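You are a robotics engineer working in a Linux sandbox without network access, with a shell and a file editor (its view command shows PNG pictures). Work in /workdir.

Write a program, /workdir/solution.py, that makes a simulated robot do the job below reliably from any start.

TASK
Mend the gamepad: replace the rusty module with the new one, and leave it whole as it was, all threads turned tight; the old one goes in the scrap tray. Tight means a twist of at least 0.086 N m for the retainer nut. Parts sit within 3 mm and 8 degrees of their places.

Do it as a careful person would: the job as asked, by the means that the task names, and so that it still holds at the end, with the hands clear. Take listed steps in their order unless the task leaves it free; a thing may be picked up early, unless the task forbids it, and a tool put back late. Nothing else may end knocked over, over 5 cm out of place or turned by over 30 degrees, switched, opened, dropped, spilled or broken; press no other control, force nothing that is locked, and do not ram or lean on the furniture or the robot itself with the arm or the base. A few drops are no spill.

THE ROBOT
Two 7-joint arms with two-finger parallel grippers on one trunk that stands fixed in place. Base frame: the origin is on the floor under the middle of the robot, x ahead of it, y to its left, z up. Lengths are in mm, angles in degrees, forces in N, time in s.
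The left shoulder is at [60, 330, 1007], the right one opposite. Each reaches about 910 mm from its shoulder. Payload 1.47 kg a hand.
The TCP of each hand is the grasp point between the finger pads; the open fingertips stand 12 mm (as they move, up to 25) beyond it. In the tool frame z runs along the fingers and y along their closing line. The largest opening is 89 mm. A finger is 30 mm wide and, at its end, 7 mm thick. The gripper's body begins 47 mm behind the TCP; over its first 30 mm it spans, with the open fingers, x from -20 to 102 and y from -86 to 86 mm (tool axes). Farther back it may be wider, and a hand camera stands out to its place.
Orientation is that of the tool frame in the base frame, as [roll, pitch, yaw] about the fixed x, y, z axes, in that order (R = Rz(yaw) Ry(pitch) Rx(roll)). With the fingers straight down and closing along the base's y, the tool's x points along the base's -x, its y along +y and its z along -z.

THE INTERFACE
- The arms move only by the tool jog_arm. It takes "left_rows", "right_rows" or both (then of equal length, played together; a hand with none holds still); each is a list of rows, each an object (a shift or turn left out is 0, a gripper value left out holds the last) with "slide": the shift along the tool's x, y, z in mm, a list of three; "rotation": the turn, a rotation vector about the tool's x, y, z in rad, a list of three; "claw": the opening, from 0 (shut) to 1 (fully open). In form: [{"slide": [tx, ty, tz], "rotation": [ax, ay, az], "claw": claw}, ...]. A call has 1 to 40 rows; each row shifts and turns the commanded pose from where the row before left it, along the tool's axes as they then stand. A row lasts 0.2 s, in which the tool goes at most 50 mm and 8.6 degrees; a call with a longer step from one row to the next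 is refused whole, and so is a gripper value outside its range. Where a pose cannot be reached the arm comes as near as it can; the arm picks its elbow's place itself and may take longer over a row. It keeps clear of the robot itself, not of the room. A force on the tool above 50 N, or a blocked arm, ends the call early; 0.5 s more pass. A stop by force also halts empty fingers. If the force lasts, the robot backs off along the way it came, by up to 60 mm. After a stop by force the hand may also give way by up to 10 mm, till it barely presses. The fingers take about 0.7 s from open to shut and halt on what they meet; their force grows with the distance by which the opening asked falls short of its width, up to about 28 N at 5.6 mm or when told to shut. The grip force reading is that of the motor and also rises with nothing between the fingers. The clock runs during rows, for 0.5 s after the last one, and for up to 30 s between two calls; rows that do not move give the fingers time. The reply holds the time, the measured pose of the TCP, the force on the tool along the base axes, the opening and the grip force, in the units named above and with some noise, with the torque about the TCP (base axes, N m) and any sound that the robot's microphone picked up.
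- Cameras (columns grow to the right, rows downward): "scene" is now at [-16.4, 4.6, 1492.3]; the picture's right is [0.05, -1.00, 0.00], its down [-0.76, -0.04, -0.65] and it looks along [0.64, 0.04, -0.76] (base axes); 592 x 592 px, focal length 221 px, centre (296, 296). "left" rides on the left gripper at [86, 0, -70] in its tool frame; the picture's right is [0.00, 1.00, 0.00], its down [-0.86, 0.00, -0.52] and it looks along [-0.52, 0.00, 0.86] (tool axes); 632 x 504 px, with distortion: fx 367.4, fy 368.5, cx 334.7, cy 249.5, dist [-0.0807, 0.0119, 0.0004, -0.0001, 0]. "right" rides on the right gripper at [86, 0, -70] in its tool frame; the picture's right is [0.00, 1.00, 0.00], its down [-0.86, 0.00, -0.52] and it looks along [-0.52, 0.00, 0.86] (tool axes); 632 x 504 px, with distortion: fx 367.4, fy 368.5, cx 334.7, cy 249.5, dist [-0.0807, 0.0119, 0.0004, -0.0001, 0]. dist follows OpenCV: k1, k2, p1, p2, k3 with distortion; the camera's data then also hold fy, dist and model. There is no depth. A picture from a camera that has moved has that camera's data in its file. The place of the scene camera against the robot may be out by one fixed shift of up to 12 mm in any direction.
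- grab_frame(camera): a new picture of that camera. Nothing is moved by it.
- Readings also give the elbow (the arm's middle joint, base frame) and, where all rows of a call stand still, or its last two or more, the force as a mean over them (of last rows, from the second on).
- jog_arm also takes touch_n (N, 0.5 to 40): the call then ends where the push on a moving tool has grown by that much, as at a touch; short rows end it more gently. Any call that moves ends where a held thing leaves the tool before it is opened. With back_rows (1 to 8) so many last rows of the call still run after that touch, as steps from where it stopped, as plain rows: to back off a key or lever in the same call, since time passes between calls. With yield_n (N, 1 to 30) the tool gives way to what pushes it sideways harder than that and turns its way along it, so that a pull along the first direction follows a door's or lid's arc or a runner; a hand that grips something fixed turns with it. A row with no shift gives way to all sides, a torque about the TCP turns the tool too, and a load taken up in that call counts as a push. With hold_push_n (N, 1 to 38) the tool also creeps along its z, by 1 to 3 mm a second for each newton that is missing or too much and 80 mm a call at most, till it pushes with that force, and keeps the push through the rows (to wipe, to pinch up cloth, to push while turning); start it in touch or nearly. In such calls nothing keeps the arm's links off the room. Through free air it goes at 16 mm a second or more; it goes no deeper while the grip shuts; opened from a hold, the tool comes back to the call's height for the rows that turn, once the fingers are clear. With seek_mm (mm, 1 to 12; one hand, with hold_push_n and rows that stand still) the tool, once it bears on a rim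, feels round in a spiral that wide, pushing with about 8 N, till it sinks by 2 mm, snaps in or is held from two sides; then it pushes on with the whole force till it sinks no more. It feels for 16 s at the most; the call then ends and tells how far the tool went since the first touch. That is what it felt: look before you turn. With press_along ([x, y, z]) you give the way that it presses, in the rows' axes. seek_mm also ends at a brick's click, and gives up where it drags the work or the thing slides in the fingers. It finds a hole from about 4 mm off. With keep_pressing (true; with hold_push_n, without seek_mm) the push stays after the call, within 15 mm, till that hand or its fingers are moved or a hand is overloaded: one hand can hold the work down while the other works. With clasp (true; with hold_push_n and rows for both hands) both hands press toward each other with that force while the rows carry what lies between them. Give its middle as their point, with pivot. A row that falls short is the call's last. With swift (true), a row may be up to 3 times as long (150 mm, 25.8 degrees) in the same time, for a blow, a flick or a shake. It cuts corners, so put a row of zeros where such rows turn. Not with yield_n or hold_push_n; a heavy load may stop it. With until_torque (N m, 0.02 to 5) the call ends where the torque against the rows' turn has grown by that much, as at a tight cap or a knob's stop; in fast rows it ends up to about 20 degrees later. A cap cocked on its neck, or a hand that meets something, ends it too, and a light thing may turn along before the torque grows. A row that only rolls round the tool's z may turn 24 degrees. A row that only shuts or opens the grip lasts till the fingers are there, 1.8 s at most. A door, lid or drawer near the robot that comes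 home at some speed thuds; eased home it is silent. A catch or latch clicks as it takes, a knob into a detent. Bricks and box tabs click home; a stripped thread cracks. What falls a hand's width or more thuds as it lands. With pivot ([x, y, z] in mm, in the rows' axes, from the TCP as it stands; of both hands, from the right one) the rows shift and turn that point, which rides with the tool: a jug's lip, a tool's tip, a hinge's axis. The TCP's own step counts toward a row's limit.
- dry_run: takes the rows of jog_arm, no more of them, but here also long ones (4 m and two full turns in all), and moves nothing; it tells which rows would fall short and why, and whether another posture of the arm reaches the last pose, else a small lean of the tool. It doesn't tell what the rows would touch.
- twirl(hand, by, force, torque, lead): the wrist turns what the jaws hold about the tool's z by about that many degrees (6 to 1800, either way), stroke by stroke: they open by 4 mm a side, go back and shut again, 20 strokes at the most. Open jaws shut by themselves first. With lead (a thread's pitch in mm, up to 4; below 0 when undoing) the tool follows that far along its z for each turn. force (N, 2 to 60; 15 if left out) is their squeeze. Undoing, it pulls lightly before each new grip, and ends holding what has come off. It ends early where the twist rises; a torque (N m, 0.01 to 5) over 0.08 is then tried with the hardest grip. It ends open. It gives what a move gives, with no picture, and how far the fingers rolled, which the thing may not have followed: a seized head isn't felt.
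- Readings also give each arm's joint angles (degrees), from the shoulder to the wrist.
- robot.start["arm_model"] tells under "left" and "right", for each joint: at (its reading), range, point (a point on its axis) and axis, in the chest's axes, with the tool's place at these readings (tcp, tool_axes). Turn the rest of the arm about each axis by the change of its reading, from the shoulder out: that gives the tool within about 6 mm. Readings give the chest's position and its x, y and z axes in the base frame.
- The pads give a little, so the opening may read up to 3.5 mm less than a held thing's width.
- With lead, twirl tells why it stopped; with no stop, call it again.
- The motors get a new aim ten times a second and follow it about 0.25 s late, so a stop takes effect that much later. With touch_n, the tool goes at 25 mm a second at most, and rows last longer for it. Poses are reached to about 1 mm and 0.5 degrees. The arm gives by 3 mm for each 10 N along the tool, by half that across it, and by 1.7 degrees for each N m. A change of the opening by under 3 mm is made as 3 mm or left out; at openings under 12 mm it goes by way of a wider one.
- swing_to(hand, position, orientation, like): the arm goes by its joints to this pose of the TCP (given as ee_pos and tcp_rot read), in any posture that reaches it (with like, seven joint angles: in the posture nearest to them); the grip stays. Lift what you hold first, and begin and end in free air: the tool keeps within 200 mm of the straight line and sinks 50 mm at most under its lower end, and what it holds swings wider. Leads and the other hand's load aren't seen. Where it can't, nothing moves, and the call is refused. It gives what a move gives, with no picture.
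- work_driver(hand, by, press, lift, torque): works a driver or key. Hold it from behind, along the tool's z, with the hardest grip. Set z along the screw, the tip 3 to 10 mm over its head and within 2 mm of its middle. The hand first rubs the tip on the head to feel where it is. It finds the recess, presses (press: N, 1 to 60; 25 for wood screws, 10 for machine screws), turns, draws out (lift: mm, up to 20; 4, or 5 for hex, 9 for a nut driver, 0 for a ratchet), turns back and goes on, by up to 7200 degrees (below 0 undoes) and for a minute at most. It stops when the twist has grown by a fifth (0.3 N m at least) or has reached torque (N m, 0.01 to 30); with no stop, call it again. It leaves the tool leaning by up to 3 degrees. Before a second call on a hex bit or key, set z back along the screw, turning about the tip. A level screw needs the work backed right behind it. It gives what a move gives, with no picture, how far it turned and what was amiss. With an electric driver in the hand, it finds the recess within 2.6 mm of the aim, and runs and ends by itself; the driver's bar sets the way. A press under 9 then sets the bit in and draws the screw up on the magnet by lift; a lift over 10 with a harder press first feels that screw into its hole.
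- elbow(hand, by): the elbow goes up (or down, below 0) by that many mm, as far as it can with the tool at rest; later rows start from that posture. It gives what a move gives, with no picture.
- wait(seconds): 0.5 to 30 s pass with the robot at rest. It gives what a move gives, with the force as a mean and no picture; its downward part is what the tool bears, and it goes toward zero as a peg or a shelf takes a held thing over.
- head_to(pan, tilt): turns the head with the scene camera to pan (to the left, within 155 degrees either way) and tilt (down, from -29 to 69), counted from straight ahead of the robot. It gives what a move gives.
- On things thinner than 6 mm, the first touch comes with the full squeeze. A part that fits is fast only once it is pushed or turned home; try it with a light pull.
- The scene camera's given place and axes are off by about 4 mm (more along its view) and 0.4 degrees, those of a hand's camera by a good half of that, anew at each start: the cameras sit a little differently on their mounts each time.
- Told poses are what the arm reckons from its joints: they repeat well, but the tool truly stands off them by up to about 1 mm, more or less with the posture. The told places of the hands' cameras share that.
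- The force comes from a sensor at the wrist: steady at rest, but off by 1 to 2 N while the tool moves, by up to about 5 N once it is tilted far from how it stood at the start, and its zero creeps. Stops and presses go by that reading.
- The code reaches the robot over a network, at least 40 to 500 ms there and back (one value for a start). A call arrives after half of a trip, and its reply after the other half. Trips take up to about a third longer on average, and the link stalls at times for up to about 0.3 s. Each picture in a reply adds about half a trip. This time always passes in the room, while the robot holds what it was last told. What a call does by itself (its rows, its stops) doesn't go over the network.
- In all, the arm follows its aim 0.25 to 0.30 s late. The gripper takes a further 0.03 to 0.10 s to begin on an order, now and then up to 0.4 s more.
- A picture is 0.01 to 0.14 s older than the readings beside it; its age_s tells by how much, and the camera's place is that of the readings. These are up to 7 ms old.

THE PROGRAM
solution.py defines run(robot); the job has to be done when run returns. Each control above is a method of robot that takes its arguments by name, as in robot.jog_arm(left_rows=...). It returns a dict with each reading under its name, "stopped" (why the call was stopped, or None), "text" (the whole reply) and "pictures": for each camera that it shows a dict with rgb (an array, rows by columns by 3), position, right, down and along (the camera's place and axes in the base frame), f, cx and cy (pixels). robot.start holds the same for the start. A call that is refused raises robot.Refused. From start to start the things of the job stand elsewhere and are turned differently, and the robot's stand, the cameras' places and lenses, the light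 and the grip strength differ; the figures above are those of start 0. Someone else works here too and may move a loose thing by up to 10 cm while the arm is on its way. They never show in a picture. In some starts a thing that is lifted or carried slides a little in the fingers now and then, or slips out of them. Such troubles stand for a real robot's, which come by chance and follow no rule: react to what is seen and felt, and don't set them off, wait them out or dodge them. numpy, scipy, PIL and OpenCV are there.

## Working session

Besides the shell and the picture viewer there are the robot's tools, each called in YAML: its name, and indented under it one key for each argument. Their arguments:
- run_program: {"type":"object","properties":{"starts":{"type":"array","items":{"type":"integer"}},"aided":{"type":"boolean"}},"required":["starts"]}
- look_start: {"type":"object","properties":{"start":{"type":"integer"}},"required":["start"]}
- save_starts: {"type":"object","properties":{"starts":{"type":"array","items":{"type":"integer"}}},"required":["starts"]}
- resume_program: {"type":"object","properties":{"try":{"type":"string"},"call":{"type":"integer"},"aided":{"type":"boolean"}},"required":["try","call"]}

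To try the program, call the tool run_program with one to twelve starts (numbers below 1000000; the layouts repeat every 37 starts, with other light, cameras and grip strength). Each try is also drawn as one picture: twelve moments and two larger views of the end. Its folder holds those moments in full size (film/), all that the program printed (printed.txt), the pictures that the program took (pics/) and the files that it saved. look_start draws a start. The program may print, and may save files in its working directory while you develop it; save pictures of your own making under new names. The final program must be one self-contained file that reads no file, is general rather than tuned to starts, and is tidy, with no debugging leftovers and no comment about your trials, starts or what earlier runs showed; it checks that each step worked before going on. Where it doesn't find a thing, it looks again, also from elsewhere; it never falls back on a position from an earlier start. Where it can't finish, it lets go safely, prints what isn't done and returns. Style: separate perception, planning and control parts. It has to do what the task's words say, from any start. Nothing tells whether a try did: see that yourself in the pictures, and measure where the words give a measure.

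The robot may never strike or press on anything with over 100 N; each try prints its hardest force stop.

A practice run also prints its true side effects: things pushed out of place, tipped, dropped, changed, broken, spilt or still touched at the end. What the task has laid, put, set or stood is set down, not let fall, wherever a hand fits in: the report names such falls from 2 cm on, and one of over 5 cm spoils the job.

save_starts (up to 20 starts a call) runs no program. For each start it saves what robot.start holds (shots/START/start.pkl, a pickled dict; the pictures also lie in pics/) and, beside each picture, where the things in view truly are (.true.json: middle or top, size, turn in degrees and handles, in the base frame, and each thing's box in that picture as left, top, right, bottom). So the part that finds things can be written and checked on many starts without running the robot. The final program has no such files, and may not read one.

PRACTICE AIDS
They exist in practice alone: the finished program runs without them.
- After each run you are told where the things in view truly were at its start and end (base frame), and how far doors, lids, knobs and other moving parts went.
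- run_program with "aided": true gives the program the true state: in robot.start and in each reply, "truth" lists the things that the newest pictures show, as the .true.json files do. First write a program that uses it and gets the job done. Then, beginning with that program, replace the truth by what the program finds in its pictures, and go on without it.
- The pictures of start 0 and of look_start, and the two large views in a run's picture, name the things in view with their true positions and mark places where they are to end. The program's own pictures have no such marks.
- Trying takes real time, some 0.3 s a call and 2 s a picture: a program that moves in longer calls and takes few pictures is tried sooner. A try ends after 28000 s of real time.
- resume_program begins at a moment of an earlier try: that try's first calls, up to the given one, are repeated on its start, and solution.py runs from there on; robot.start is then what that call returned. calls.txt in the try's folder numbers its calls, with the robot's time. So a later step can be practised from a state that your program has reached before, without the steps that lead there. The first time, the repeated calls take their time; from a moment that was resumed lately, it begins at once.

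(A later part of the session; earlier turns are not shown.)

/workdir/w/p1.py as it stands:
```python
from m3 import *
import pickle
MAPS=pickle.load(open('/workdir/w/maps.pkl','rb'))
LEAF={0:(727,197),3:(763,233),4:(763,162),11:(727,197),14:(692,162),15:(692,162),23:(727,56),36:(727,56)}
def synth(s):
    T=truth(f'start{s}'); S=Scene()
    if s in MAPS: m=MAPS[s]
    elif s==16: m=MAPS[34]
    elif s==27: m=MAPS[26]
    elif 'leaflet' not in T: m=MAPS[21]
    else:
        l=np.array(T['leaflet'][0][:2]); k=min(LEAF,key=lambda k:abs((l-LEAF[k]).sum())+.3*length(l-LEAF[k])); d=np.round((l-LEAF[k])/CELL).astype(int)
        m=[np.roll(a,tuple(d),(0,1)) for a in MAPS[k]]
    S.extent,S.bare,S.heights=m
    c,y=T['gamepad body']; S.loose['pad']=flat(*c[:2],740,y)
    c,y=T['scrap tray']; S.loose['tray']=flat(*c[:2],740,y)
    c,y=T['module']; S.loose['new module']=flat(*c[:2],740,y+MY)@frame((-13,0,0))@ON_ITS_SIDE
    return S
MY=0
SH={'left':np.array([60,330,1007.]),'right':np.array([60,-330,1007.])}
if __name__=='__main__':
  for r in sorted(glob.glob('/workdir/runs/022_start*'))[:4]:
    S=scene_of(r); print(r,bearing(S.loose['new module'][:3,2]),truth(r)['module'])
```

```bash
cd /workdir && cat src/f_job.py; cat t/dev.py; cat mk.py
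```

```text
# ======================================================================================
# The job
# ======================================================================================

class Job(Hands):
    """The steps of the repair. Each checks its outcome and may be begun again after a mishap."""

    def survey(self):
        for arm in (self.holder, self.worker):
            arm.go(moved(arm.pose, max(0.0, 1110 - arm.height) * UP))
        self.holder.go(self.RESTS['left'], opening=0)
        scene, views = self.scene, [self.look_down(x, y) for x, y in self.STATIONS]
        scene.balance(views)
        scene.chart(views)
        for name in ('pad', 'tray', 'new module'):
            if not scene.search(views, name):
                raise Trouble(f'the {name} is nowhere in sight')
        scene.chart(views)

    def move_pad(self, pose):
        height = 14.0 if 'shell' in self.scene.fitted else -3.0

        def grips():
            space = Space(self.scene, ['pad'], margin=5)
            return [grip for grip in standing_grips('pad', height) if self.planner.suits(pose @ grip.pose, grip.opening, space)]

        self.pick('pad', grips)
        self.home = getattr(self, 'home', moved(self.scene.pose('pad'), (self.scene.top - self.scene.pose('pad')[2, 3]) * UP))
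        self.set_down(pose)

    def place_pad(self):
        """Put the pad where both hands can work on it, first clearing the new module away if need be."""
        pose, scene = self.planner.work_pose('new module'), self.scene
        self.planner.reserve(pose)
        if not Space(scene, ['pad'], margin=14).clears(carry(pose, BODY.points)):
            self.stand_module()
        self.move_pad(pose)

    def gauge(self):
        """Feel how high the bench is, and learn from the pad how the camera sits on the hand."""
        scene, worker, goal = self.scene, self.worker, self.planner.bare_spot()
        self.travel(worker, moved(goal, 40 * UP), 0)
        if not worker.lower(goal, beyond=25, slow=10):
            raise Trouble('the bench was not felt')
        scene.level(worker.height - fingertip(0))
        views = []
        for pose in self.planner.viewpoints(carry(scene.pose('pad'), (0, 10, 20))):
            self.travel(worker, pose, WIDEST)
            views.append(self.look())
        scene.stage(views, 'pad')
        mount, pose, share = calibrate(views, scene.shape('pad'), scene.pose('pad'), scene.mount)
        if share < 0.5 or len(views) < 3:
            raise Trouble('the views of the pad do not agree')
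        scene.mount, scene.loose['pad'] = mount, pose

    def park(self, next_grips=None, rest=np.eye(4)):
        name = self.load.name
        find = partial(self.planner.parking, name, self.load.grip, next_grips or standing_grips(name), rest)
        try:
            pose = find(self.holder.points)
        except Trouble:
            self.send_holder_home()
            pose = find()
        self.set_down(pose)
        self.planner.claims.pop(name, None)

    def stand_module(self):
        name = 'new module'
        for _ in range(5):
            if not self.scene.lies(name):
                return self.planner.claim(name, self.scene.pose(name))
            if self.planner.choose(name, tipping_grips(), self.worker.pose):
                self.pick(name, tipping_grips)
                self.park()
                self.locate(name)
            else:
                self.pick(name, low_grips)
                self.park(tipping_grips(), ON_ITS_SIDE)
        raise Trouble('the new module does not stand up')

    def loosened(self, seat, name):
        self.scene.loose[name] = self.scene.pose(seat)
        del self.scene.fitted[seat]
        self.load = self.load._replace(name=name)

    def pull_off(self, seat, name):
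        planner, grip = self.planner, grip_for(seat)
        if not any(self.holding is hold for hold in HOLDS[seat]):
            hold = planner.hold(seat, self.scene.pose('pad'), planner.spaces('pad'))
            if hold is None:
                raise Trouble('the left hand cannot get at the pad')
            self.bring_holder(hold)
            self.reach_for(seat, lambda: grip)
            self.bear_down(hold)
        self.take(seat, self.reach_for(seat, lambda: grip))
        if self.holder.force[2] < 25:
            self.holder.press()
        over = self.worker.pose
        if not self.worker.pull(33):
            raise Trouble(f'the {name} did not come loose')
        self.loosened(seat, name)
        planner.to_pull.discard(seat)
        planner.claim_work(self.scene.pose('pad'))
        if seat == 'shell':
            self.let_pad_go()
            axis, homewards = bearing(-self.holder.pose[:3, 2]), bearing(self.holder.shoulder - self.holder.pose[:3, 3])
            self.holder.shift(110 * heading(axis + np.clip(wrap(homewards - axis), -25, 15)))
        self.lift_off(over)

    def lift_off(self, over):
        self.worker.follow(self.worker.path([moved(over, (self.worker.height + 2 - over[2, 3]) * UP),
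                                             moved(over, HOVER * UP)]), touch_n=6.0)
        if self.worker.stopped or self.worker.force[2] < -2.2:
            raise Trouble(f'the {self.load.name} is caught')
        self.follow_load()

    def take_off(self, name):
        if name in self.scene.fitted:
            self.pull_off(name, name)
            self.park()

    def nut_grip(self, roll, height):
        return grip_for('nut')._replace(pose=upright(0, 0, height, self.nut_look(roll)))

    def unscrew(self):
        if 'nut' not in self.scene.fitted:
            return
        self.send_holder_home()
        worker = self.worker
        grip = self.reach_for('nut', lambda: self.nut_grip(-STROKE / 2, 28))
        self.take('nut', grip)
        start = worker.pose
        for stroke in range(16):
            trial = 4.0 * (stroke >= 5)
            worker.play([row(inverse(worker.pose) @ start), {'claw': 0}, row(frame(3 * UP)),
                         *rolling(-STROKE, PITCH), row(frame(-(3 + trial) * UP)), {}])
            if trial and worker.force[2] > -1.2 and worker.height > start[2, 3] + 2.5:
                break
            worker.play([row(frame(trial * UP)), {}, {'claw': grip.opening / WIDEST}, *rolling(STROKE)])
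        else:
            raise Trouble('the nut does not come off')
        self.loosened('nut', 'nut')
        self.lift_off(worker.pose)
        self.locate('pad')
        self.park()

    def nut_look(self, roll):
        """The bearing, in the pad's axes, of a hand rolled so far from the middle of its range."""
        return bearing(self.worker.shoulder - self.scene.pose('nut')[:3, 3]) + roll - yaw_of(self.scene.pose('pad'))

    def lift_bar(self):
        if 'bar' not in self.scene.fitted:
            return
        self.take('bar', self.reach_for('bar', lambda: grip_for('bar')))
        self.loosened('bar', 'bar')
        self.lift_off(self.worker.pose)
        self.park()

    def find_rust(self):
        self.travel(self.worker, moved(self.scene.pose('pad') @ SEATS['bar'] @ grip_for('bar').pose, 90 * UP), WIDEST)
        view = self.look()
        self.scene.track(view, 'pad')
        green = {}
        for seat in ('left module', 'right module'):
            lid = carry(self.scene.pose(seat), np.c_[disc(5.5), np.full(28, 14)])
            red, leaf, _ = np.median(view.sample(view.project(lid)), 0)
            green[seat] = leaf > red
        if sum(green.values()) != 1:
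            raise Trouble('it is not clear which module is rusty')
        self.rusty = min(green, key=green.get)
        self.scene.fitted[self.rusty] = RUSTY_MODULE
        self.planner.to_pull = {self.rusty}

    def scrap_module(self):
        if self.rusty in self.scene.fitted:
            self.pull_off(self.rusty, 'old module')
        else:
            self.pick('old module', lambda: standing_grips('old module'))
        self.send_holder_home()
        self.travel(self.worker, moved(self.planner.drop_point(self.load.grip) @ inverse(self.load.pose), 70 * UP))
        self.locate('tray')
        self.set_down(self.planner.drop_point(self.load.grip))

    def seat_grip(self, seat):
        """The hand's pose on the pad that has its load in the seat, turned most nearly as usual."""
        poses = [SEATS[seat] @ turn @ inverse(self.load.pose) for turn in turns(seat)]
        return Grip(min(poses, key=lambda pose: apart(pose, SEATS[seat] @ grip_for(seat).pose)[1]), None, None)

    def check_load(self):
        name = self.load.name
        if self.scene.track(self.view, name):
            self.load = self.load._replace(pose=inverse(self.worker.pose) @ self.scene.pose(name))

    def offer(self, name, seat):
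        """Bring a part over its seat and lower it till it bears; gives the hand's pose for the part home."""
        worker, entry = self.worker, ENTRIES[kind(seat)]
        self.pick(name, lambda: standing_grips(name))
        self.reach_for('pad', lambda: self.seat_grip(seat), 90 if seat == 'shell' else 0)
        self.check_load()
        goal = self.scene.pose('pad') @ self.seat_grip(seat).pose
        above = moved(goal, (entry + 2.5) * UP)
        worker.go(moved(goal, HOVER * UP), above, stride=20.0)
        worker.settle(above, 0.5)
        worker.sounds = ''
        worker.lower(goal, beyond=4, slow=entry + 5)
        LOG('  proud', worker.height - goal[2, 3], (worker.pose - goal)[:2, 3])
        if worker.height > goal[2, 3] + PROUD[kind(seat)]:
            worker.feel_in(3)
            LOG('  felt', worker.height - goal[2, 3], (worker.pose - goal)[:2, 3])
        return goal

    def seated(self, seat):
        name = self.load.name
        self.let_load_go()
        self.scene.fitted[seat] = self.scene.shape(name)
        del self.scene.loose[name]
        self.planner.claims.pop(name, None)
        self.worker.go(moved(self.worker.pose, HOVER * UP))

    def press_home(self, seat):
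        """Press on a part in its seat with the shut hand; tells whether it lies as low as it should."""
        worker = self.worker
        thumb = self.reach_for(seat, lambda: thumb_for(seat))
        goal = self.scene.pose(seat) @ thumb.pose
        worker.lower(goal, beyond=4, slow=8)
        LOG('  thumb', worker.height - goal[2, 3])
        worker.press()
        LOG('  pressed', worker.height - goal[2, 3])
        proud = worker.height - goal[2, 3]
        worker.let_up()
        worker.go(moved(goal, HOVER * UP))
        return proud < 1.5

    def push_on(self, name, seat):
        worker = self.worker
        if seat not in self.scene.fitted:
            self.offer(name, seat)
            self.seated(seat)
        if not (self.press_home(seat) and worker.sounds.count('snap') > worker.sounds.count('pop')):
            self.take(seat, self.reach_for(seat, lambda: grip_for(seat)))
            if not worker.tug():
                self.loosened(seat, name)
                raise Trouble(f'the {name} did not click home')
            self.let_load_go()
            worker.go(moved(worker.pose, HOVER * UP))

    def fit_module(self):
        self.push_on('new module', self.rusty)
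        if not self.press_home('left module' if self.rusty == 'right module' else 'right module'):
            raise Trouble('the sound module stands proud')

    def lay_bar(self):
        goal = self.offer('bar', 'bar')
        if self.worker.height > goal[2, 3] + 2:
            raise Trouble('the bar does not lie on the modules')
        self.seated('bar')

    def screw_on(self):
        """Turn the nut down in short steps, bearing on it so that the pad does not turn along."""
        worker, twist = self.worker, 0.0
        if 'nut' not in self.scene.fitted:
            self.offer('nut', 'nut')
            self.seated('nut')
        grip = self.reach_for('nut', lambda: self.nut_grip(STROKE / 2, 29))
        start = self.scene.pose('nut') @ grip.pose
        if worker.lower(start):
            raise Trouble('the hand met something on its way to the nut')
        for _ in range(14):
            idle, turned = worker.twist, 0.0
            worker.play([row(inverse(worker.pose) @ start), {'claw': 0}, row(frame(4 * UP))])
            while turned < STROKE - 5 and twist < TIGHT:
                step = min(STROKE - turned, 27.0 if twist < 0.035 else 8.0)
                worker.play(rolling(step, PITCH, 10))
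                turned, twist = turned + step, worker.twist - idle
            worker.play([row(frame(-4 * UP)), {'claw': grip.opening / WIDEST}, *rolling(-turned * (twist < TIGHT))])
            if twist >= TIGHT:
                return worker.go(moved(worker.pose, HOVER * UP))
        raise Trouble('the nut does not get tight')

    def put_back(self):
        miss, turn = apart(self.scene.pose('pad'), self.home)
        if miss > 20 or turn > 12:
            self.move_pad(self.home)
        self.locate('pad')
        self.travel(self.worker, self.RESTS['right'])

    def recover(self):
        """After a mishap: free both hands, and stand whatever was being carried on the bench."""
        worker, scene, name = self.worker, self.scene, self.load and self.load.name
        worker.let_up()
        self.follow_load()
        if name not in scene.loose or self.slipped or worker.width < 5:
            self.load = None
            worker.grip(worker.width + 10)
        worker.shift(HOVER * UP, 10.0)
        self.send_holder_home()
        if self.load and name == 'pad':
            self.set_down(self.planner.work_pose())
        elif self.load:
            self.park()
        elif name in scene.loose:
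            x, y = scene.loose[name][:2, 3]
            scene.loose[name] = flat(x, y, scene.top, yaw_of(scene.loose[name]))
            self.look_down(x, y, 1000)
            self.locate(name)

    def persist(self, step):
        """Do a step, beginning it again after a mishap."""
        for attempt in range(4):
            try:
                if attempt:
                    self.recover()
                return step()
            except Trouble as trouble:
                print(f'Mishap: {trouble}.')
                LOG('MISHAP', trouble); self.look()
                self.slipped = isinstance(trouble, Slip)
        raise Trouble('it went wrong four times')

    def steps(self):
        return [('find the things', self.survey), ('gauge the bench', self.gauge), ('put the pad to hand', self.place_pad),
                ('stand the new module up', self.stand_module),
                *[(f'take off the {name}', partial(self.take_off, name)) for name in ('left cap', 'right cap', 'cross', 'shell')],
                ('unscrew the nut', self.unscrew), ('lift off the bar', self.lift_bar),
                ('find the rusty module', self.find_rust), ('scrap the rusty module', self.scrap_module),
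                ('fit the new module', self.fit_module), ('lay the bar on', self.lay_bar),
                ('screw the nut on', self.screw_on),
                *[(f'fit the {name}', partial(self.push_on, name, name)) for name in ('shell', 'cross', 'right cap', 'left cap')],
                ('put the pad back', self.put_back)]


STROKE, PITCH, TIGHT = 270.0, 0.8, 0.13
ENTRIES = {'module': 3.3, 'bar': 26, 'nut': 8, 'shell': 10, 'cross': 6, 'cap': 7.6}
PROUD = {'module': 2.4, 'bar': 2, 'nut': 6.5, 'shell': 4, 'cross': 4, 'cap': 5}
import pickle, time, traceback, sys, os, inspect
RESUME=None; STOP=None
#CONFIG
class Spy:
    def __init__(s,robot,n): s._r=robot; s.n=n; s.start=robot.start; s.Refused=robot.Refused; s.f=open('log.txt','w')
    def log(s,*a): print(*a,file=s.f,flush=True)
    job=None; known={}; rel=None
    def truth(s,r):
        if not r.get('truth') or not s.job or 'right_ee_pos' not in r: return
        load=s.job.load; hand=frame(r['right_ee_pos'],spin('xyz',r['right_tcp_rot']))
        ts=[t for t in r['truth'] if 'centre' in t and t['name']!='leaflet']
        key={'pad':'body','shell':'shell','cap':'cap','cross':'cross','nut':'nut','bar':'bar','module':'module'}[kind(load.name)] if load else None
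        if load:
            exp=carry(hand@load.pose,s.job.scene.shape(load.name).middle if load.name!='pad' else BODY.middle)
            c=[t for t in ts if key in t['name']]
            if c:
                t=min(c,key=lambda t:length(t['centre']-exp)); d=(t['centre']-exp)@hand[:3,:3]
                if s.rel is None or s.rel[0]!=load.name or length(d-s.rel[1])>1.6 or abs(t['tilt']-s.rel[2])>2:
                    s.log('      TRUE load',load.name,'off(tool)',d.round(1),'tilt',t['tilt'],'yaw',t['yaw'],'at',t['centre']); s.rel=(load.name,d,t['tilt'])
        else: s.rel=None
        for t in ts:
            if key and (key in t['name'] or load.name=='pad'): s.known.pop(t['name'],None); continue
            if t['name'] in('module','thumb cap'):
                old=s.known.setdefault(t['name'],[])
                if old and min(length(np.subtract(t['centre'],o)) for o in old)>4: s.log('      TRUE new place',t['name'],t['centre'],t['yaw'],'tilt',t['tilt'])
                old.append(t['centre']); continue
            o=s.known.get(t['name'])
            if o and length(np.subtract(t['centre'],o))>4: s.log('      TRUE moved',t['name'],o,'->',t['centre'],t['yaw'],'tilt',t['tilt'])
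            s.known[t['name']]=t['centre']
    def __getattr__(s,name):
        fn=getattr(s._r,name)
        def call(**k):
            who='>'.join([f.function for f in inspect.stack(0)[1:9] if f.function not in('play','follow','run','<lambda>','<listcomp>','<module>','dev_run','_run_code','_run_module_as_main')][:4][::-1])
            r=fn(**k); s.n+=1; s.last=r
            s.truth(r)
            if name=='grab_frame': s.log(s.n,who,'PIC'); return r
            h='left' if 'left_rows' in k or k.get('hand')=='left' else 'right'
            x=[l for l in r['text'].split('\n') if not l.startswith(('stopped in','left_','right_','t:','chest','head','left joints','right joints','truth'))]
            s.log(s.n,who,h[0].upper(),'t',r['t'],r.get(h+'_ee_pos'),'F',r.get(h+'_wrist_force'),'Mz',r[h+'_moment'][2],'w',r[h+'_width'],('STOP '+r['stopped'][:70]) if r['stopped'] else '',*x,('q '+str([round(q) for q in r[h+'_joint angles']]))+' el '+str(round(r[h+'_elbow'][2])) if 'travel' in who or (h=='left' and who.endswith('press')) else '')
            return r
        return call
def dev_run(robot):
    state=pickle.load(open(RESUME,'rb')) if RESUME else None
    spy=Spy(robot,state['n'] if state else 0)
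    if state: spy.start={**state['readings'],**robot.start}
    job=Job(spy); first=0; spy.job=job
    if state:
        job.scene.__dict__.update(state['scene']); job.planner.claims=state['claims']; first=state['k']; job.holder.pressing=state.get('pressing',-UP if state['holding'] else None)
        job.scene.fitted={n:RUSTY_MODULE if r else KINDS[kind(n)][0] for n,r in state['fitted']}
        job.__dict__.update(state['job']); job.planner.to_pull=state.get('to_pull',set()); job.holding=HOLDS[state['holding'][0]][state['holding'][1]] if state['holding'] else None
    acc=Scene.accept
    def accept(self,name,pose,share):
        old=self.loose.get(name); spy.log('    see',name,pose[:3,3].round(1),round(yaw_of(pose),1),'share',round(share,2),'' if old is None else (pose[:3,3]-old[:3,3]).round(1)); return acc(self,name,pose,share)
    Scene.accept=accept
    globals()['LOG']=spy.log
    steps=job.steps()
    for k in range(first,len(steps) if STOP is None else STOP):
        text,step=steps[k]; spy.log('=====',k,text,'call',spy.n)
        pickle.dump(dict(n=spy.n,k=k,readings={a:b for a,b in job.readings.items() if a!='pictures'},scene={a:b for a,b in job.scene.__dict__.items() if a!='fitted'},
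            fitted=[(n,sh is RUSTY_MODULE) for n,sh in job.scene.fitted.items()],claims=job.planner.claims,pressing=job.holder.pressing,to_pull=job.planner.to_pull,holding=next(((n,k) for n in HOLDS for k,h in enumerate(HOLDS[n]) if h is job.holding),None),
            job={a:b for a,b in job.__dict__.items() if a not in('robot','readings','worker','holder','scene','planner','load','holding','view')}),open(f'ck{k}.pkl','wb'))
        try: getattr(job,'persist',lambda s:s())(step)
        except Exception as e:
            spy.log(traceback.format_exc()); print('FAILED step',k,text,repr(e)); spy.grab_frame(camera='right'); spy.grab_frame(camera='scene'); return
    spy.log('mount',job.scene.mount.round(2),'top',job.scene.top)
    k=len(steps) if STOP is None else STOP
    pickle.dump(dict(n=spy.n,k=k,readings={a:b for a,b in job.readings.items() if a!='pictures'},scene={a:b for a,b in job.scene.__dict__.items() if a!='fitted'},
            fitted=[(n,sh is RUSTY_MODULE) for n,sh in job.scene.fitted.items()],claims=job.planner.claims,pressing=job.holder.pressing,to_pull=job.planner.to_pull,holding=next(((n,k) for n in HOLDS for k,h in enumerate(HOLDS[n]) if h is job.holding),None),
            job={a:b for a,b in job.__dict__.items() if a not in('robot','readings','worker','holder','scene','planner','load','holding','view')}),open(f'ck{k}.pkl','wb'))
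    spy.log('=====',k,'end call',spy.n); print('done to step',k)
run=dev_run
"""mk.py [run:step] [stop] [extra.py]: dev build"""
import sys,glob,pickle
parts=[open(f).read().rstrip('\n') for f in sorted(glob.glob('/workdir/src/?_*.py'))]
cfg=''
for a in sys.argv[1:]:
    if ':' in a:
        r,k=a.split(':'); d=glob.glob(f'/workdir/runs/{r}*' if '_' not in r else f'/workdir/runs/{r}')[0]; f=f'{d}/ck{k}.pkl'; cfg+=f'RESUME={f!r}\n'; print('resume',d.split('/')[-1],'call',pickle.load(open(f,'rb'))['n'])
    elif a.isdigit(): cfg+=f'STOP={a}\n'
    else: cfg+=open(a).read()+'\n'
parts.append(open('/workdir/t/dev.py').read().replace('#CONFIG',cfg))
open('/workdir/solution.py','w').write('\n\n\n'.join(parts)+'\n'); compile(open('/workdir/solution.py').read(),'solution.py','exec')
```

```bash
cd /workdir && cat src/c_see.py; cat w/ck.py; cat w/p2.py; cat lg.sh; cat sm.py; ls runs | tail -20
```

```text
# ======================================================================================
# Perception
# ======================================================================================

COLOURS = np.array([paint[0] for paint in PAINTS.values()], float)
SPREADS = [swing ** 2 * np.outer(colour, colour) + glare ** 2 + 60 * np.eye(3)
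           for colour, swing, glare in PAINTS.values()]


def edge_filters():
    """For each pair of paints, the mix of colour channels that tells them apart best."""
    mixes, clear = np.zeros((len(COLOURS),) * 2 + (3,)), np.zeros((len(COLOURS),) * 2, bool)
    for a, b in np.ndindex(clear.shape):
        if a != b and PAINT['unsure'] not in (a, b):
            mix = np.linalg.solve(SPREADS[a] + SPREADS[b], COLOURS[a] - COLOURS[b])
            contrast = mix @ (COLOURS[a] - COLOURS[b])
            mixes[a, b], clear[a, b] = mix / contrast, contrast > 3
    return mixes, clear


MIXES, CLEAR = edge_filters()


class View:
    """One picture with its camera; `hands` and `around` list (shape, pose) of what else it shows."""

    def __init__(self, picture, hands=(), gain=1.0):
        self.rgb = np.asarray(picture['rgb'], np.float32) * np.float32(gain)
        axes = np.c_[picture['right'], picture['down'], picture['along']]
        self.told = frame(picture['position'], Rotation.from_matrix(axes).as_matrix())
        self.pose = self.told
        self.lens = np.array([[picture['f'], 0, picture['cx']],
                              [0, picture.get('fy', picture['f']), picture['cy']], [0, 0, 1.0]])
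        self.warp = np.array(picture.get('dist', np.zeros(5)), float)
        self.hands, self.around = list(hands), list(hands)

    def mount(self, error):
        """Apply the camera's mounting error: a shift and a turn in its own axes."""
        self.pose = self.told @ frame(error[:3], Rotation.from_rotvec(np.radians(error[3:])).as_matrix())
        return self

    @property
    def eye(self):
        return self.pose[:3, 3]

    def project(self, points):
        local = (np.asarray(points, float) - self.eye) @ self.pose[:3, :3]
        x, y = (np.clip(local[..., k] / np.maximum(local[..., 2], 1e-3), -2, 2) for k in (0, 1))
        k1, k2, p1, p2, k3 = self.warp
        r = x * x + y * y
        gain = 1 + r * (k1 + r * (k2 + r * k3))
        bent = np.stack([x * gain + 2 * p1 * x * y + p2 * (r + 2 * x * x),
                         y * gain + 2 * p2 * x * y + p1 * (r + 2 * y * y)], -1)
        return bent * np.diag(self.lens)[:2] + self.lens[:2, 2]

    def rays(self, pixels):
        plane = cv2.undistortPoints(np.asarray(pixels, float).reshape(-1, 1, 2), self.lens, self.warp)
        rays = np.c_[plane.reshape(-1, 2), np.ones(len(plane))] @ self.pose[:3, :3].T
        return rays / np.linalg.norm(rays, axis=1, keepdims=True)

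    def holds(self, pixels, margin=4):
        size = np.array(self.rgb.shape[1::-1])
        return ((pixels > margin) & (pixels < size - 1 - margin)).all(-1)

    def sample(self, pixels, image=None):
        grid = np.asarray(pixels, np.float32).reshape(len(pixels), -1, 2)
        values = cv2.remap(self.rgb if image is None else image, grid, None, cv2.INTER_LINEAR,
                           borderMode=cv2.BORDER_REPLICATE)
        return values.reshape(pixels.shape[:-1] + values.shape[2:])

    def cast(self, things, rays):
        depth, paint = np.full(len(rays), np.inf), np.full(len(rays), PAINT['wood'])
        for shape, pose in things:
            own_depth, own_paint = shape.cast(carry(inverse(pose), self.eye), rays @ pose[:3, :3])
            nearer = own_depth < depth
            depth[nearer], paint[nearer] = own_depth[nearer], own_paint[nearer]
        return depth, paint

    def covered(self, things, margin):
        """Mask of the pixels that the things cover, grown by a margin."""
        mask = np.zeros(self.rgb.shape[:2], np.uint8)
        for shape, pose in things:
            for low, high, _, _ in shape.solids:
                points = carry(pose, np.vstack([low, high]))
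                if ((points - self.eye) @ self.pose[:3, 2] > 5).all():
                    cv2.fillConvexPoly(mask, cv2.convexHull(self.project(points).round().astype(np.int32)), 1)
        return cv2.dilate(mask, np.ones((2 * margin + 1,) * 2, np.uint8)) > 0

    def on_level(self, pixels, height):
        rays = self.rays(pixels)
        return self.eye + rays * (height - self.eye[2]) / np.minimum(rays[:, 2:], -0.05)

    def surfaces(self):
        """Masks of bare wood and of paper; the carpet is told from wood by its pile."""
        red, green, blue = np.log(cv2.GaussianBlur(self.rgb, (0, 0), 1.5) + 5).transpose(2, 0, 1)
        shade = np.log(self.rgb.mean(2) + 5)
        ripple = np.abs(cv2.GaussianBlur(shade, (0, 0), 1.3) - cv2.GaussianBlur(shade, (0, 0), 3))
        smooth = cv2.medianBlur(np.clip(ripple * 4000, 0, 255).astype(np.uint8), 15) < 65
        plain = smooth & (np.abs(red - 2 * green + blue) < 0.22)
        return plain & (red - blue > 0.38) & (red > np.log(55)), (red - blue < 0.25) & (green > np.log(90))

    @cached_property
    def paints(self):
        """The likeliest paint of each pixel."""
        names = [PAINT[name] for name in ('wood', 'teal', 'black', 'grey', 'board', 'steel', 'brass', 'green', 'red')]
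        rgb = cv2.GaussianBlur(self.rgb, (0, 0), 0.8)
        costs = [(((rgb - COLOURS[k]) @ np.linalg.inv(SPREADS[k])) * (rgb - COLOURS[k])).sum(2)
                 + np.linalg.slogdet(SPREADS[k])[1] for k in names]
        return np.take(names, np.argmin(costs, 0))


class Edges:
    """The edges that a shape at a pose should show in a view, and where they are really seen."""

    def __init__(self, view, shape, pose, most=900):
        self.view = view
        points, tangents = shape.contour(carry(inverse(pose), view.eye))
        points, tangents = points[::1 + len(points) // most], tangents[::1 + len(points) // most]
        pixels = view.project(carry(pose, points))
        along = view.project(carry(pose, points + 0.2 * tangents)) - pixels
        normals = along[:, ::-1] * (1, -1) / (np.linalg.norm(along, axis=1, keepdims=True) + 1e-9)
        probes = pixels[:, None] + np.array([-2.2, -0.3, 0.3, 2.2])[:, None] * normals[:, None]
        depth, paint = view.cast(view.around + [(shape, pose)], view.rays(probes))
        depth, paint = depth.reshape(-1, 4), paint.reshape(-1, 4)
        own = np.linalg.norm(carry(pose, points) - view.eye, axis=1)
        keep = (view.holds(pixels) & CLEAR[paint[:, 2], paint[:, 1]]
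                & (paint[:, 0] == paint[:, 1]) & (paint[:, 2] == paint[:, 3])
                & (depth[:, 1:3].max(1) > own - 0.6))
        self.points, self.normals = points[keep], normals[keep]
        self.mixes = MIXES[paint[keep, 2], paint[keep, 1]]

    def __len__(self):
        return len(self.points)

    def scores(self, pose, shifts, gap):
        """How well the picture shows these edges with the shape shifted by each of the shifts."""
        pixels = self.view.project(carry(pose, self.points) + shifts[:, None])
        step = self.view.sample(pixels + gap * self.normals) - self.view.sample(pixels - gap * self.normals)
        return (np.clip((step * self.mixes).sum(-1), -0.3, 0.8) * self.view.holds(pixels)).mean(1)

    def seek(self, pose, reach):
        """Look along each normal, `reach` pixels either way, for the best edge."""
        pixels = self.view.project(carry(pose, self.points))
        offsets = np.arange(-reach - 3, reach + 3.01, 0.5)
        profile = self.view.sample(pixels[:, None] + offsets[:, None] * self.normals[:, None])
        slope = ndimage.gaussian_filter1d((profile * self.mixes[:, None]).sum(-1), 1.8, order=1) * 2
        peak = (slope[:, 1:-1] >= slope[:, :-2]) & (slope[:, 1:-1] > slope[:, 2:])
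        merit = peak * np.minimum(slope[:, 1:-1], 0.25) * np.exp(-(offsets[1:-1] / reach) ** 2)
        best, rows = merit.argmax(1) + 1, np.arange(len(pixels))
        before, at, after = (slope[rows, best + k] for k in (-1, 0, 1))
        fine = np.clip(0.25 * (before - after) / np.minimum(before - 2 * at + after, -1e-6), -0.5, 0.5)
        self.found = pixels + (offsets[best] + fine)[:, None] * self.normals
        self.weights = np.clip((at - 0.04) / 0.08, 0, 1) * peak[rows, best - 1]

    def misses(self, pose):
        return ((self.view.project(carry(pose, self.points)) - self.found) * self.normals).sum(1)

    def agreeing(self, pose):
        return (np.abs(self.misses(pose)) < 1.0) & (self.weights > 0.3)


def nudged(pose, change):
    """The pose shifted by x, y, turned about the upright, then raised and tipped, as far as given."""
    x, y, yaw, z, roll, pitch = np.r_[change, np.zeros(6 - len(change))]
    turn = Rotation.from_rotvec(np.radians([roll, pitch, yaw])).as_matrix()
    return frame(pose[:3, 3] + (x, y, z), turn @ pose[:3, :3])


def refine(views, shape, pose, freedoms=3, reaches=(5, 3, 2)):
    """Fit a shape's edges in the views; gives the pose and the share of its edges that were seen."""
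    for reach in reaches:
        sets = [edges for edges in (Edges(view, shape, pose) for view in views) if len(edges)]
        if sum(map(len, sets)) < 12:
            return pose, 0.0
        for edges in sets:
            edges.seek(pose, reach)

        def misses(change):
            trial = nudged(pose, change)
            return np.concatenate([edges.misses(trial) * edges.weights for edges in sets] + [0.05 * change])

        pose = nudged(pose, least_squares(misses, np.zeros(freedoms), loss='cauchy', f_scale=reach / 4).x)
    return pose, float(np.concatenate([edges.agreeing(pose) for edges in sets]).mean())


def sweep(view, shape, pose, span, step):
    """The best-matching pose on a level grid round a guess, with its score."""
    edges = Edges(view, shape, pose, 350)
    if len(edges) < 12:
        return pose, 0.0
    ticks = np.arange(-np.ceil(span / step), np.ceil(span / step) + 1) * step
    shifts = np.array([(x, y, 0) for x in ticks for y in ticks])
    scores = edges.scores(pose, shifts, max(2.0, 0.7 * step * view.lens[0, 0] / length(pose[:3, 3] - view.eye)))
    return moved(pose, shifts[scores.argmax()]), scores.max()


def candidates(view, shape, rest, paint, symmetry, allowed):
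    """Fits (merit, pose, share) of the shape, resting as in `rest`, where the view shows its paint."""
    centre = carry(rest, shape.centre(paint))
    size = view.lens[0, 0] * shape.radius / (view.eye[2] - centre[2])
    mask = (view.paints == PAINT[paint]) & ~view.covered(view.around, 2)
    _, _, stats, pixels = cv2.connectedComponentsWithStats(mask.astype(np.uint8))
    areas, places = stats[:, cv2.CC_STAT_AREA] / size ** 2, view.on_level(np.nan_to_num(pixels), centre[2])
    likely = (areas > (0.02 if paint == 'green' else 0.15)) & (areas < 5) & allowed[cells(places)]
    step = np.clip(shape.radius / 16, 1.5, 5)
    turns = np.arange(0, symmetry or 1, min(15, 700 / shape.radius))
    for blob in [k for k in np.argsort(-areas) if k and likely[k]][:3]:
        pose, score = max((sweep(view, shape, flat(*places[blob], turn) @ moved(rest, -centre), 7 * step, step)
                           for turn in turns), key=lambda found: found[1])
        if score > 0.2:
            pose, share = refine([view], shape, pose, reaches=(8, 5, 3, 2))
            yield score + share, pose, share


def calibrate(views, shape, pose, mount):
    """Fit the camera's mounting error together with the pose of a shape seen from several sides."""
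    for reach in (12, 8, 5, 3, 2):
        sets = [Edges(view.mount(mount), shape, pose, 600) for view in views]
        for edges in sets:
            edges.seek(pose, reach)

        def misses(guess):
            trial = nudged(pose, guess[6:])
            for view in views:
                view.mount(guess[:6])
            return np.concatenate([edges.misses(trial) * edges.weights for edges in sets] + [0.3 * guess[:6]])

        best = least_squares(misses, np.r_[mount, 0, 0, 0], loss='cauchy', f_scale=reach / 4).x
        mount, pose = best[:6], nudged(pose, best[6:])
    for view in views:
        view.mount(mount)
    return mount, pose, min(edges.agreeing(pose).mean() for edges in sets)


CELL, CORNER, CELLS = 4.0, np.array([100.0, -700.0]), (260, 320)
TALL = 280.0


def cells(points):
    """Indices into the maps of the bench."""
    index = np.clip(((points[..., :2] - CORNER) / CELL + 0.5).astype(int), 0, np.subtract(CELLS, 1))
    return index[..., 0], index[..., 1]


def filled(mask):
    points = cv2.convexHull(cv2.findNonZero(mask.astype(np.uint8)))
    return cv2.fillConvexPoly(np.zeros(mask.shape, np.uint8), points, 1) > 0


def grown(image, radius):
    size = 2 * int(round(radius / CELL)) + 1
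    return cv2.dilate(image.astype(np.float32), cv2.getStructuringElement(cv2.MORPH_ELLIPSE, (size, size)))


def map_bench(views, top, things=()):
    """Maps of the bench: its extent, where it is bare, and the height of the leaflets on it."""
    places = np.dstack([np.indices(CELLS).transpose(1, 2, 0) * CELL + CORNER, np.full(CELLS, top)])
    seen, wood, paper = np.zeros((3,) + CELLS)
    for view in views:
        pixels = view.project(places)
        layers = view.sample(pixels, np.dstack([*view.surfaces(), view.covered(view.around, 10)]).astype(np.float32))
        shown = view.holds(pixels) & (layers[..., 2] < 0.5)
        seen, wood, paper = seen + shown, wood + shown * layers[..., 0], paper + shown * layers[..., 1]
    labels, _ = ndimage.label(ndimage.binary_opening(wood > 0.4 * seen, iterations=3))
    if not labels.any():
        raise Trouble('no bench is in sight')
    extent = labels == 1 + np.bincount(labels.ravel())[1:].argmax()
    for shape, pose in things:
        extent[cells(carry(pose, shape.corners))] = True
    extent = filled(extent)
    bare = extent & ~ndimage.binary_opening((seen > 0) & (wood < 0.5), iterations=1)
    labels, _ = ndimage.label(ndimage.binary_opening(paper > 0.6 * seen, iterations=1) & ~extent)
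    beside = np.isin(labels, np.setdiff1d(labels[grown(extent, 30) > 0], 0))
    labels, count = ndimage.label(grown(beside, 20))
    tall = np.zeros(CELLS, bool)
    for label in range(1, count + 1):
        if (beside & (labels == label)).sum() * CELL ** 2 > 3000:
            tall |= filled(beside & (labels == label))
    return extent, bare, np.minimum(TALL, 4 * CELL * ndimage.distance_transform_edt(tall & ~extent))


class Scene:
    """What is believed about the things on the bench, kept up to date from the views."""

    def __init__(self):
        self.top, self.mount, self.gain = 740.0, np.zeros(6), np.ones(3, np.float32)
        self.extent, self.bare, self.heights = np.ones(CELLS, bool), np.ones(CELLS, bool), np.zeros(CELLS)
        self.fitted = {name: KINDS[kind(name)][0] for name in SEATS}
        self.loose = {}

    def shape(self, name):
        if name == 'pad':
            return assembly(tuple(self.fitted.items()))
        if name == 'new module' and self.lies(name):
            return LYING_MODULE
        return RUSTY_MODULE if name == 'old module' else KINDS[kind(name)][0]

    def pose(self, name):
        return self.loose['pad'] @ SEATS[name] if name in self.fitted else self.loose[name]

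    def lies(self, name):
        return name in self.loose and self.loose[name][2, 2] < 0.7

    def things(self, *but):
        return [(self.shape(name), pose) for name, pose in self.loose.items() if name not in but]

    def stage(self, views, *but):
        for view in views:
            view.around = view.hands + self.things(*but)

    def balance(self, views):
        """Take the colour cast and the brightness from the wood of the bench."""
        wood = np.vstack([view.rgb[view.surfaces()[0]] for view in views])
        if len(wood):
            change = (COLOURS[PAINT['wood']] / np.median(wood, 0)).astype(np.float32)
            self.gain = self.gain * change
            for view in views:
                view.rgb *= change

    def chart(self, views):
        self.stage(views)
        self.extent, self.bare, self.heights = map_bench(views, self.top, self.things())

    def level(self, top):
        self.loose = {name: moved(pose, (top - self.top) * UP) for name, pose in self.loose.items()}
        self.top = top

    def track(self, view, name):
        """Update a thing that is at or near its known place; tells whether the view shows it there."""
        self.stage([view], name)
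        shape, known = self.shape(name), self.loose[name]
        freedoms = 3 if self.mount.any() else 4
        pose, share = refine([view], shape, known, freedoms)
        if share < 0.7 or apart(pose, known)[0] > 1.5:
            other = refine([view], shape, sweep(view, shape, known, 14, 1.5)[0], freedoms, (8, 5, 3, 2))
            pose, share = max((pose, share), other, key=lambda found: found[1])
        if not KINDS[kind(name)][2]:
            pose = frame(pose[:3, 3], known[:3, :3])
        return self.accept(name, moved(pose, (known - pose)[2, 3] * UP), share)

    def search(self, views, name):
        """Look for a thing anywhere on the bench in the views."""
        self.stage(views, name)
        shape, paint, symmetry = KINDS[kind(name)]
        if name == 'pad':
            shape, paint = self.shape(name), paint if 'shell' in self.fitted else 'board'
        rests = [(shape, np.eye(4), symmetry)]
        if kind(name) == 'module':
            rests.append((LYING_MODULE, ON_ITS_SIDE, 360))
        allowed = (grown(self.extent, 40) > 0) & (self.heights < 60)
        found = [fit for shape, rest, symmetry in rests for view in views
                 for fit in candidates(view, shape, moved(rest, self.top * UP), paint, symmetry, allowed)]
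        return bool(found) and self.accept(name, *max(found, key=lambda fit: fit[0])[1:])

    def accept(self, name, pose, share):
        if share > (0.3 if name == 'tray' else 0.45):
            self.loose[name] = pose
            return True
        return False
import sys,glob,pickle,numpy as np
src='\n\n'.join(open(f).read() for f in sorted(glob.glob('/workdir/src/?_*.py')))
import types
M=types.ModuleType('solution'); M.__dict__['LOG']=print; exec(compile(src,'src','exec'),M.__dict__)
globals().update({k:v for k,v in M.__dict__.items() if not k.startswith('__')})
class R: pass
def ck(run,k):
    st=pickle.load(open(glob.glob(f'/workdir/runs/{run}*')[0]+f'/ck{k}.pkl','rb'))
    r=R(); r.start=st['readings']; job=Job(r)
    job.scene.__dict__.update(st['scene']); job.planner.claims=st['claims']
    job.scene.fitted={n:RUSTY_MODULE if x else KINDS[kind(n)][0] for n,x in st['fitted']}
    job.__dict__.update(st['job']); return job
from p1 import *
def sim(s):
    global S,Pl,log
    S=synth(s); Pl=Planner(S,SH); log=[]; home=S.loose['pad']; t=time.time()
    b=Pl.bare_spot(); v=[round(np.degrees(np.arccos(-p[2,2]))) for p in Pl.viewpoints(carry(home,(0,10,20)))]
    wp=Pl.work_pose('new module'); Pl.reserve(wp)
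    gap=lambda T:CELL*ndimage.distance_transform_edt(S.extent)[cells(carry(T,BODY.points))].min(); log.append(f'edge {gap(wp):.0f} work {wp[:2,3].round()} {yaw_of(wp):.0f} d{apart(wp,home)[0]:.0f}')
    if Space(S,['pad'],margin=14).clears(carry(wp,BODY.points)): S.loose['pad']=wp
    else: log.append('FIRST')
    hand=upright(500,-100,900,180); n='new module'
    g=Pl.choose(n,tipping_grips(),hand)
    if not g:
        g=Pl.choose(n,low_grips(),hand)
        if not g: log.append('NOGRIP'); return S,log
        log.append(f'fetch w{g.width} t{np.degrees(np.arccos(-(S.pose(n)@g.pose)[2,2])):.0f}')
        S.loose[n]=Pl.parking(n,g,tipping_grips(),ON_ITS_SIDE); g=Pl.choose(n,tipping_grips(),hand)
    log.append(f'tip{np.degrees(np.arccos(-(S.pose(n)@g.pose)[2,2])):.0f}')
    S.loose[n]=Pl.parking(n,g,standing_grips(n)); Pl.claim(n,S.loose[n])
    S.loose['pad']=wp
    for n in('left cap','right cap','cross','shell','nut','bar'):
        Pl.to_pull.discard(n); Pl.claim_work(wp)
        p=Pl.parking(n,grip_for(n),[grip_for(n)]); del S.fitted[n]; S.loose[n]=p; Pl.claims.pop(n,None)
        log.append(f'{length(p[:2,3]-SH["right"][:2]):.0f}')
    d=Pl.drop_point(GRIPS['module']); log.append(f'tray tilt {np.degrees(np.arccos(d[2,2])):.0f}')
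    log.append(f'{Pl.workable(wp,Space(S,["pad"],margin=5))} {time.time()-t:.1f}s')
    return S,log
def pic():
    im=np.ascontiguousarray(draw(S)); m=np.zeros(CELLS,bool)
    for c in Pl.claims.values(): m[cells(c[c[:,2]<740+48])]=True
    m=cv2.resize(m.astype(np.uint8),None,fx=2,fy=2,interpolation=0)[::-1,::-1][20:,60:-40]>0
    im[m]=(255,0,255); im=np.ascontiguousarray(im[70:430,60:500]); cv2.putText(im,str(s),(5,20),0,.7,(255,255,255),2); return im
ims=[]
for s in map(int,sys.argv[1:]) if len(sys.argv)>1 else range(37):
    try: sim(s); print(s,*log,flush=True)
    except Trouble as e: print(s,*log,'TROUBLE',e,flush=True)
    ims.append(pic())
mont(ims[:12],'/workdir/v/a.png',4)
#!/bin/bash
# lg.sh run [from-step] [to-step]
f=$(ls -d /workdir/runs/$1* | head -1)/log.txt
awk -v k="${2:--1}" -v e="${3:-99}" '/^=====/{on=($2>=k && $2<=e)} on' $f | sed -E 's/STOP stopped in row ([0-9]+) \([a-z]+ hand\): the force on the tool changed.*/TOUCH/; s/stopped in row [0-9]+ \([a-z]+ hand\): //; s/^([0-9]+) [a-z_>]*>([a-z_]+>[a-z_]+) /\1 \2 /; s/ t [0-9.]+ / /; s/, / /g; s/([0-9]\.[0-9]{2})[0-9]+/\1/g' | grep -v -e 'PIC$' -e '>settle' -e '^  *File' -e '^  *[~^]' | cut -c1-${W:-150}
#!/usr/bin/env python3
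"""sm.py RUNPREFIX: one-glance summary of each try"""
import sys,glob,re
T=0
for d in sorted(sum([glob.glob(f'/workdir/runs/{a}*') for a in sys.argv[1:]],[])):
    try: L=open(d+'/log.txt').read().split('\n')
    except: print(d,'no log'); continue
    step=-1; pulls={}; out=[]; snaps={}; mz=0; shares=[]; proud={}; strokes=0; hold={}; prev=None
    for l in L:
        m=re.match(r'===== (\d+)',l)
        if m: step=int(m[1]); continue
        m=re.search(r'\] F \[(.*?)\] Mz (\S+) w (\S+)',l)
        if m:
            F=[float(x) for x in m[1].split(',')]
            if 'pull>' in l: pulls[step]=max(pulls.get(step,0),-F[2])
            if re.search(r'bear_down>press L|pull_off>press L',l): hold[step]=[round(f) for f in F]
            if 'screw_on' in l: mz=max(mz,float(m[2]))
            if step==8 and re.search(r'unscrew R',l): strokes+=1
            h=re.search(r'heard: (.*?)( stops so far.*)?$',l)
            if h and not(('pull>' in l and h[1].strip()=='pop')): snaps.setdefault(step,[]).append(l.split()[1].split('>')[-1]+':'+h[1].strip())
            if 'STOP' in l and 'changed by as' not in l or 'out of reach' in l or 'leant' in l: out.append(f'{step}: '+re.sub(r'\] F.*?(STOP|out of)',r'] \1',l)[:170])
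        m=re.match(r'\s+see (.*?) \[.*share (\S+) ?(.*)',l)
        if m and (float(m[2])<(.55 if m[1]!='tray' else .35)): shares.append(f'{step}:{m[1]} {m[2]}')
        m=re.match(r'\s+(proud|felt|pressed) (\S+)',l)
        if m: proud.setdefault(step,[]).append(m[1][:2]+f'{float(m[2]):.1f}')
        if 'MISHAP' in l or 'Error' in l: out.append(f'{step}: {l[:150]}')
        if 'TRUE' in l and T: out.append(f'{step}: {l.strip()[:150]}') if False else None
    print('##',d.split('/')[-1],'last step',step,'pull',{k:round(v) for k,v in pulls.items()},'Mz',mz,'unscrew calls',strokes)
    print('   hold',hold); print('   seat',*[f'{k}:'+','.join(v) for k,v in proud.items()])
    print('   heard',*[f'{k}:'+','.join(v) for k,v in snaps.items()])
    if shares: print('   low',*shares[:10])
    for o in out[:12]: print('   ',o)
031_start0
032_start0
033_start0
034_start2
034_start3
034_start5
034_start7
035_start2
035_start3
035_start5
035_start7
036_start2
037_start2
038_start5
039_start1
039_start16
039_start21
039_start26
039_start4
039_start6
```

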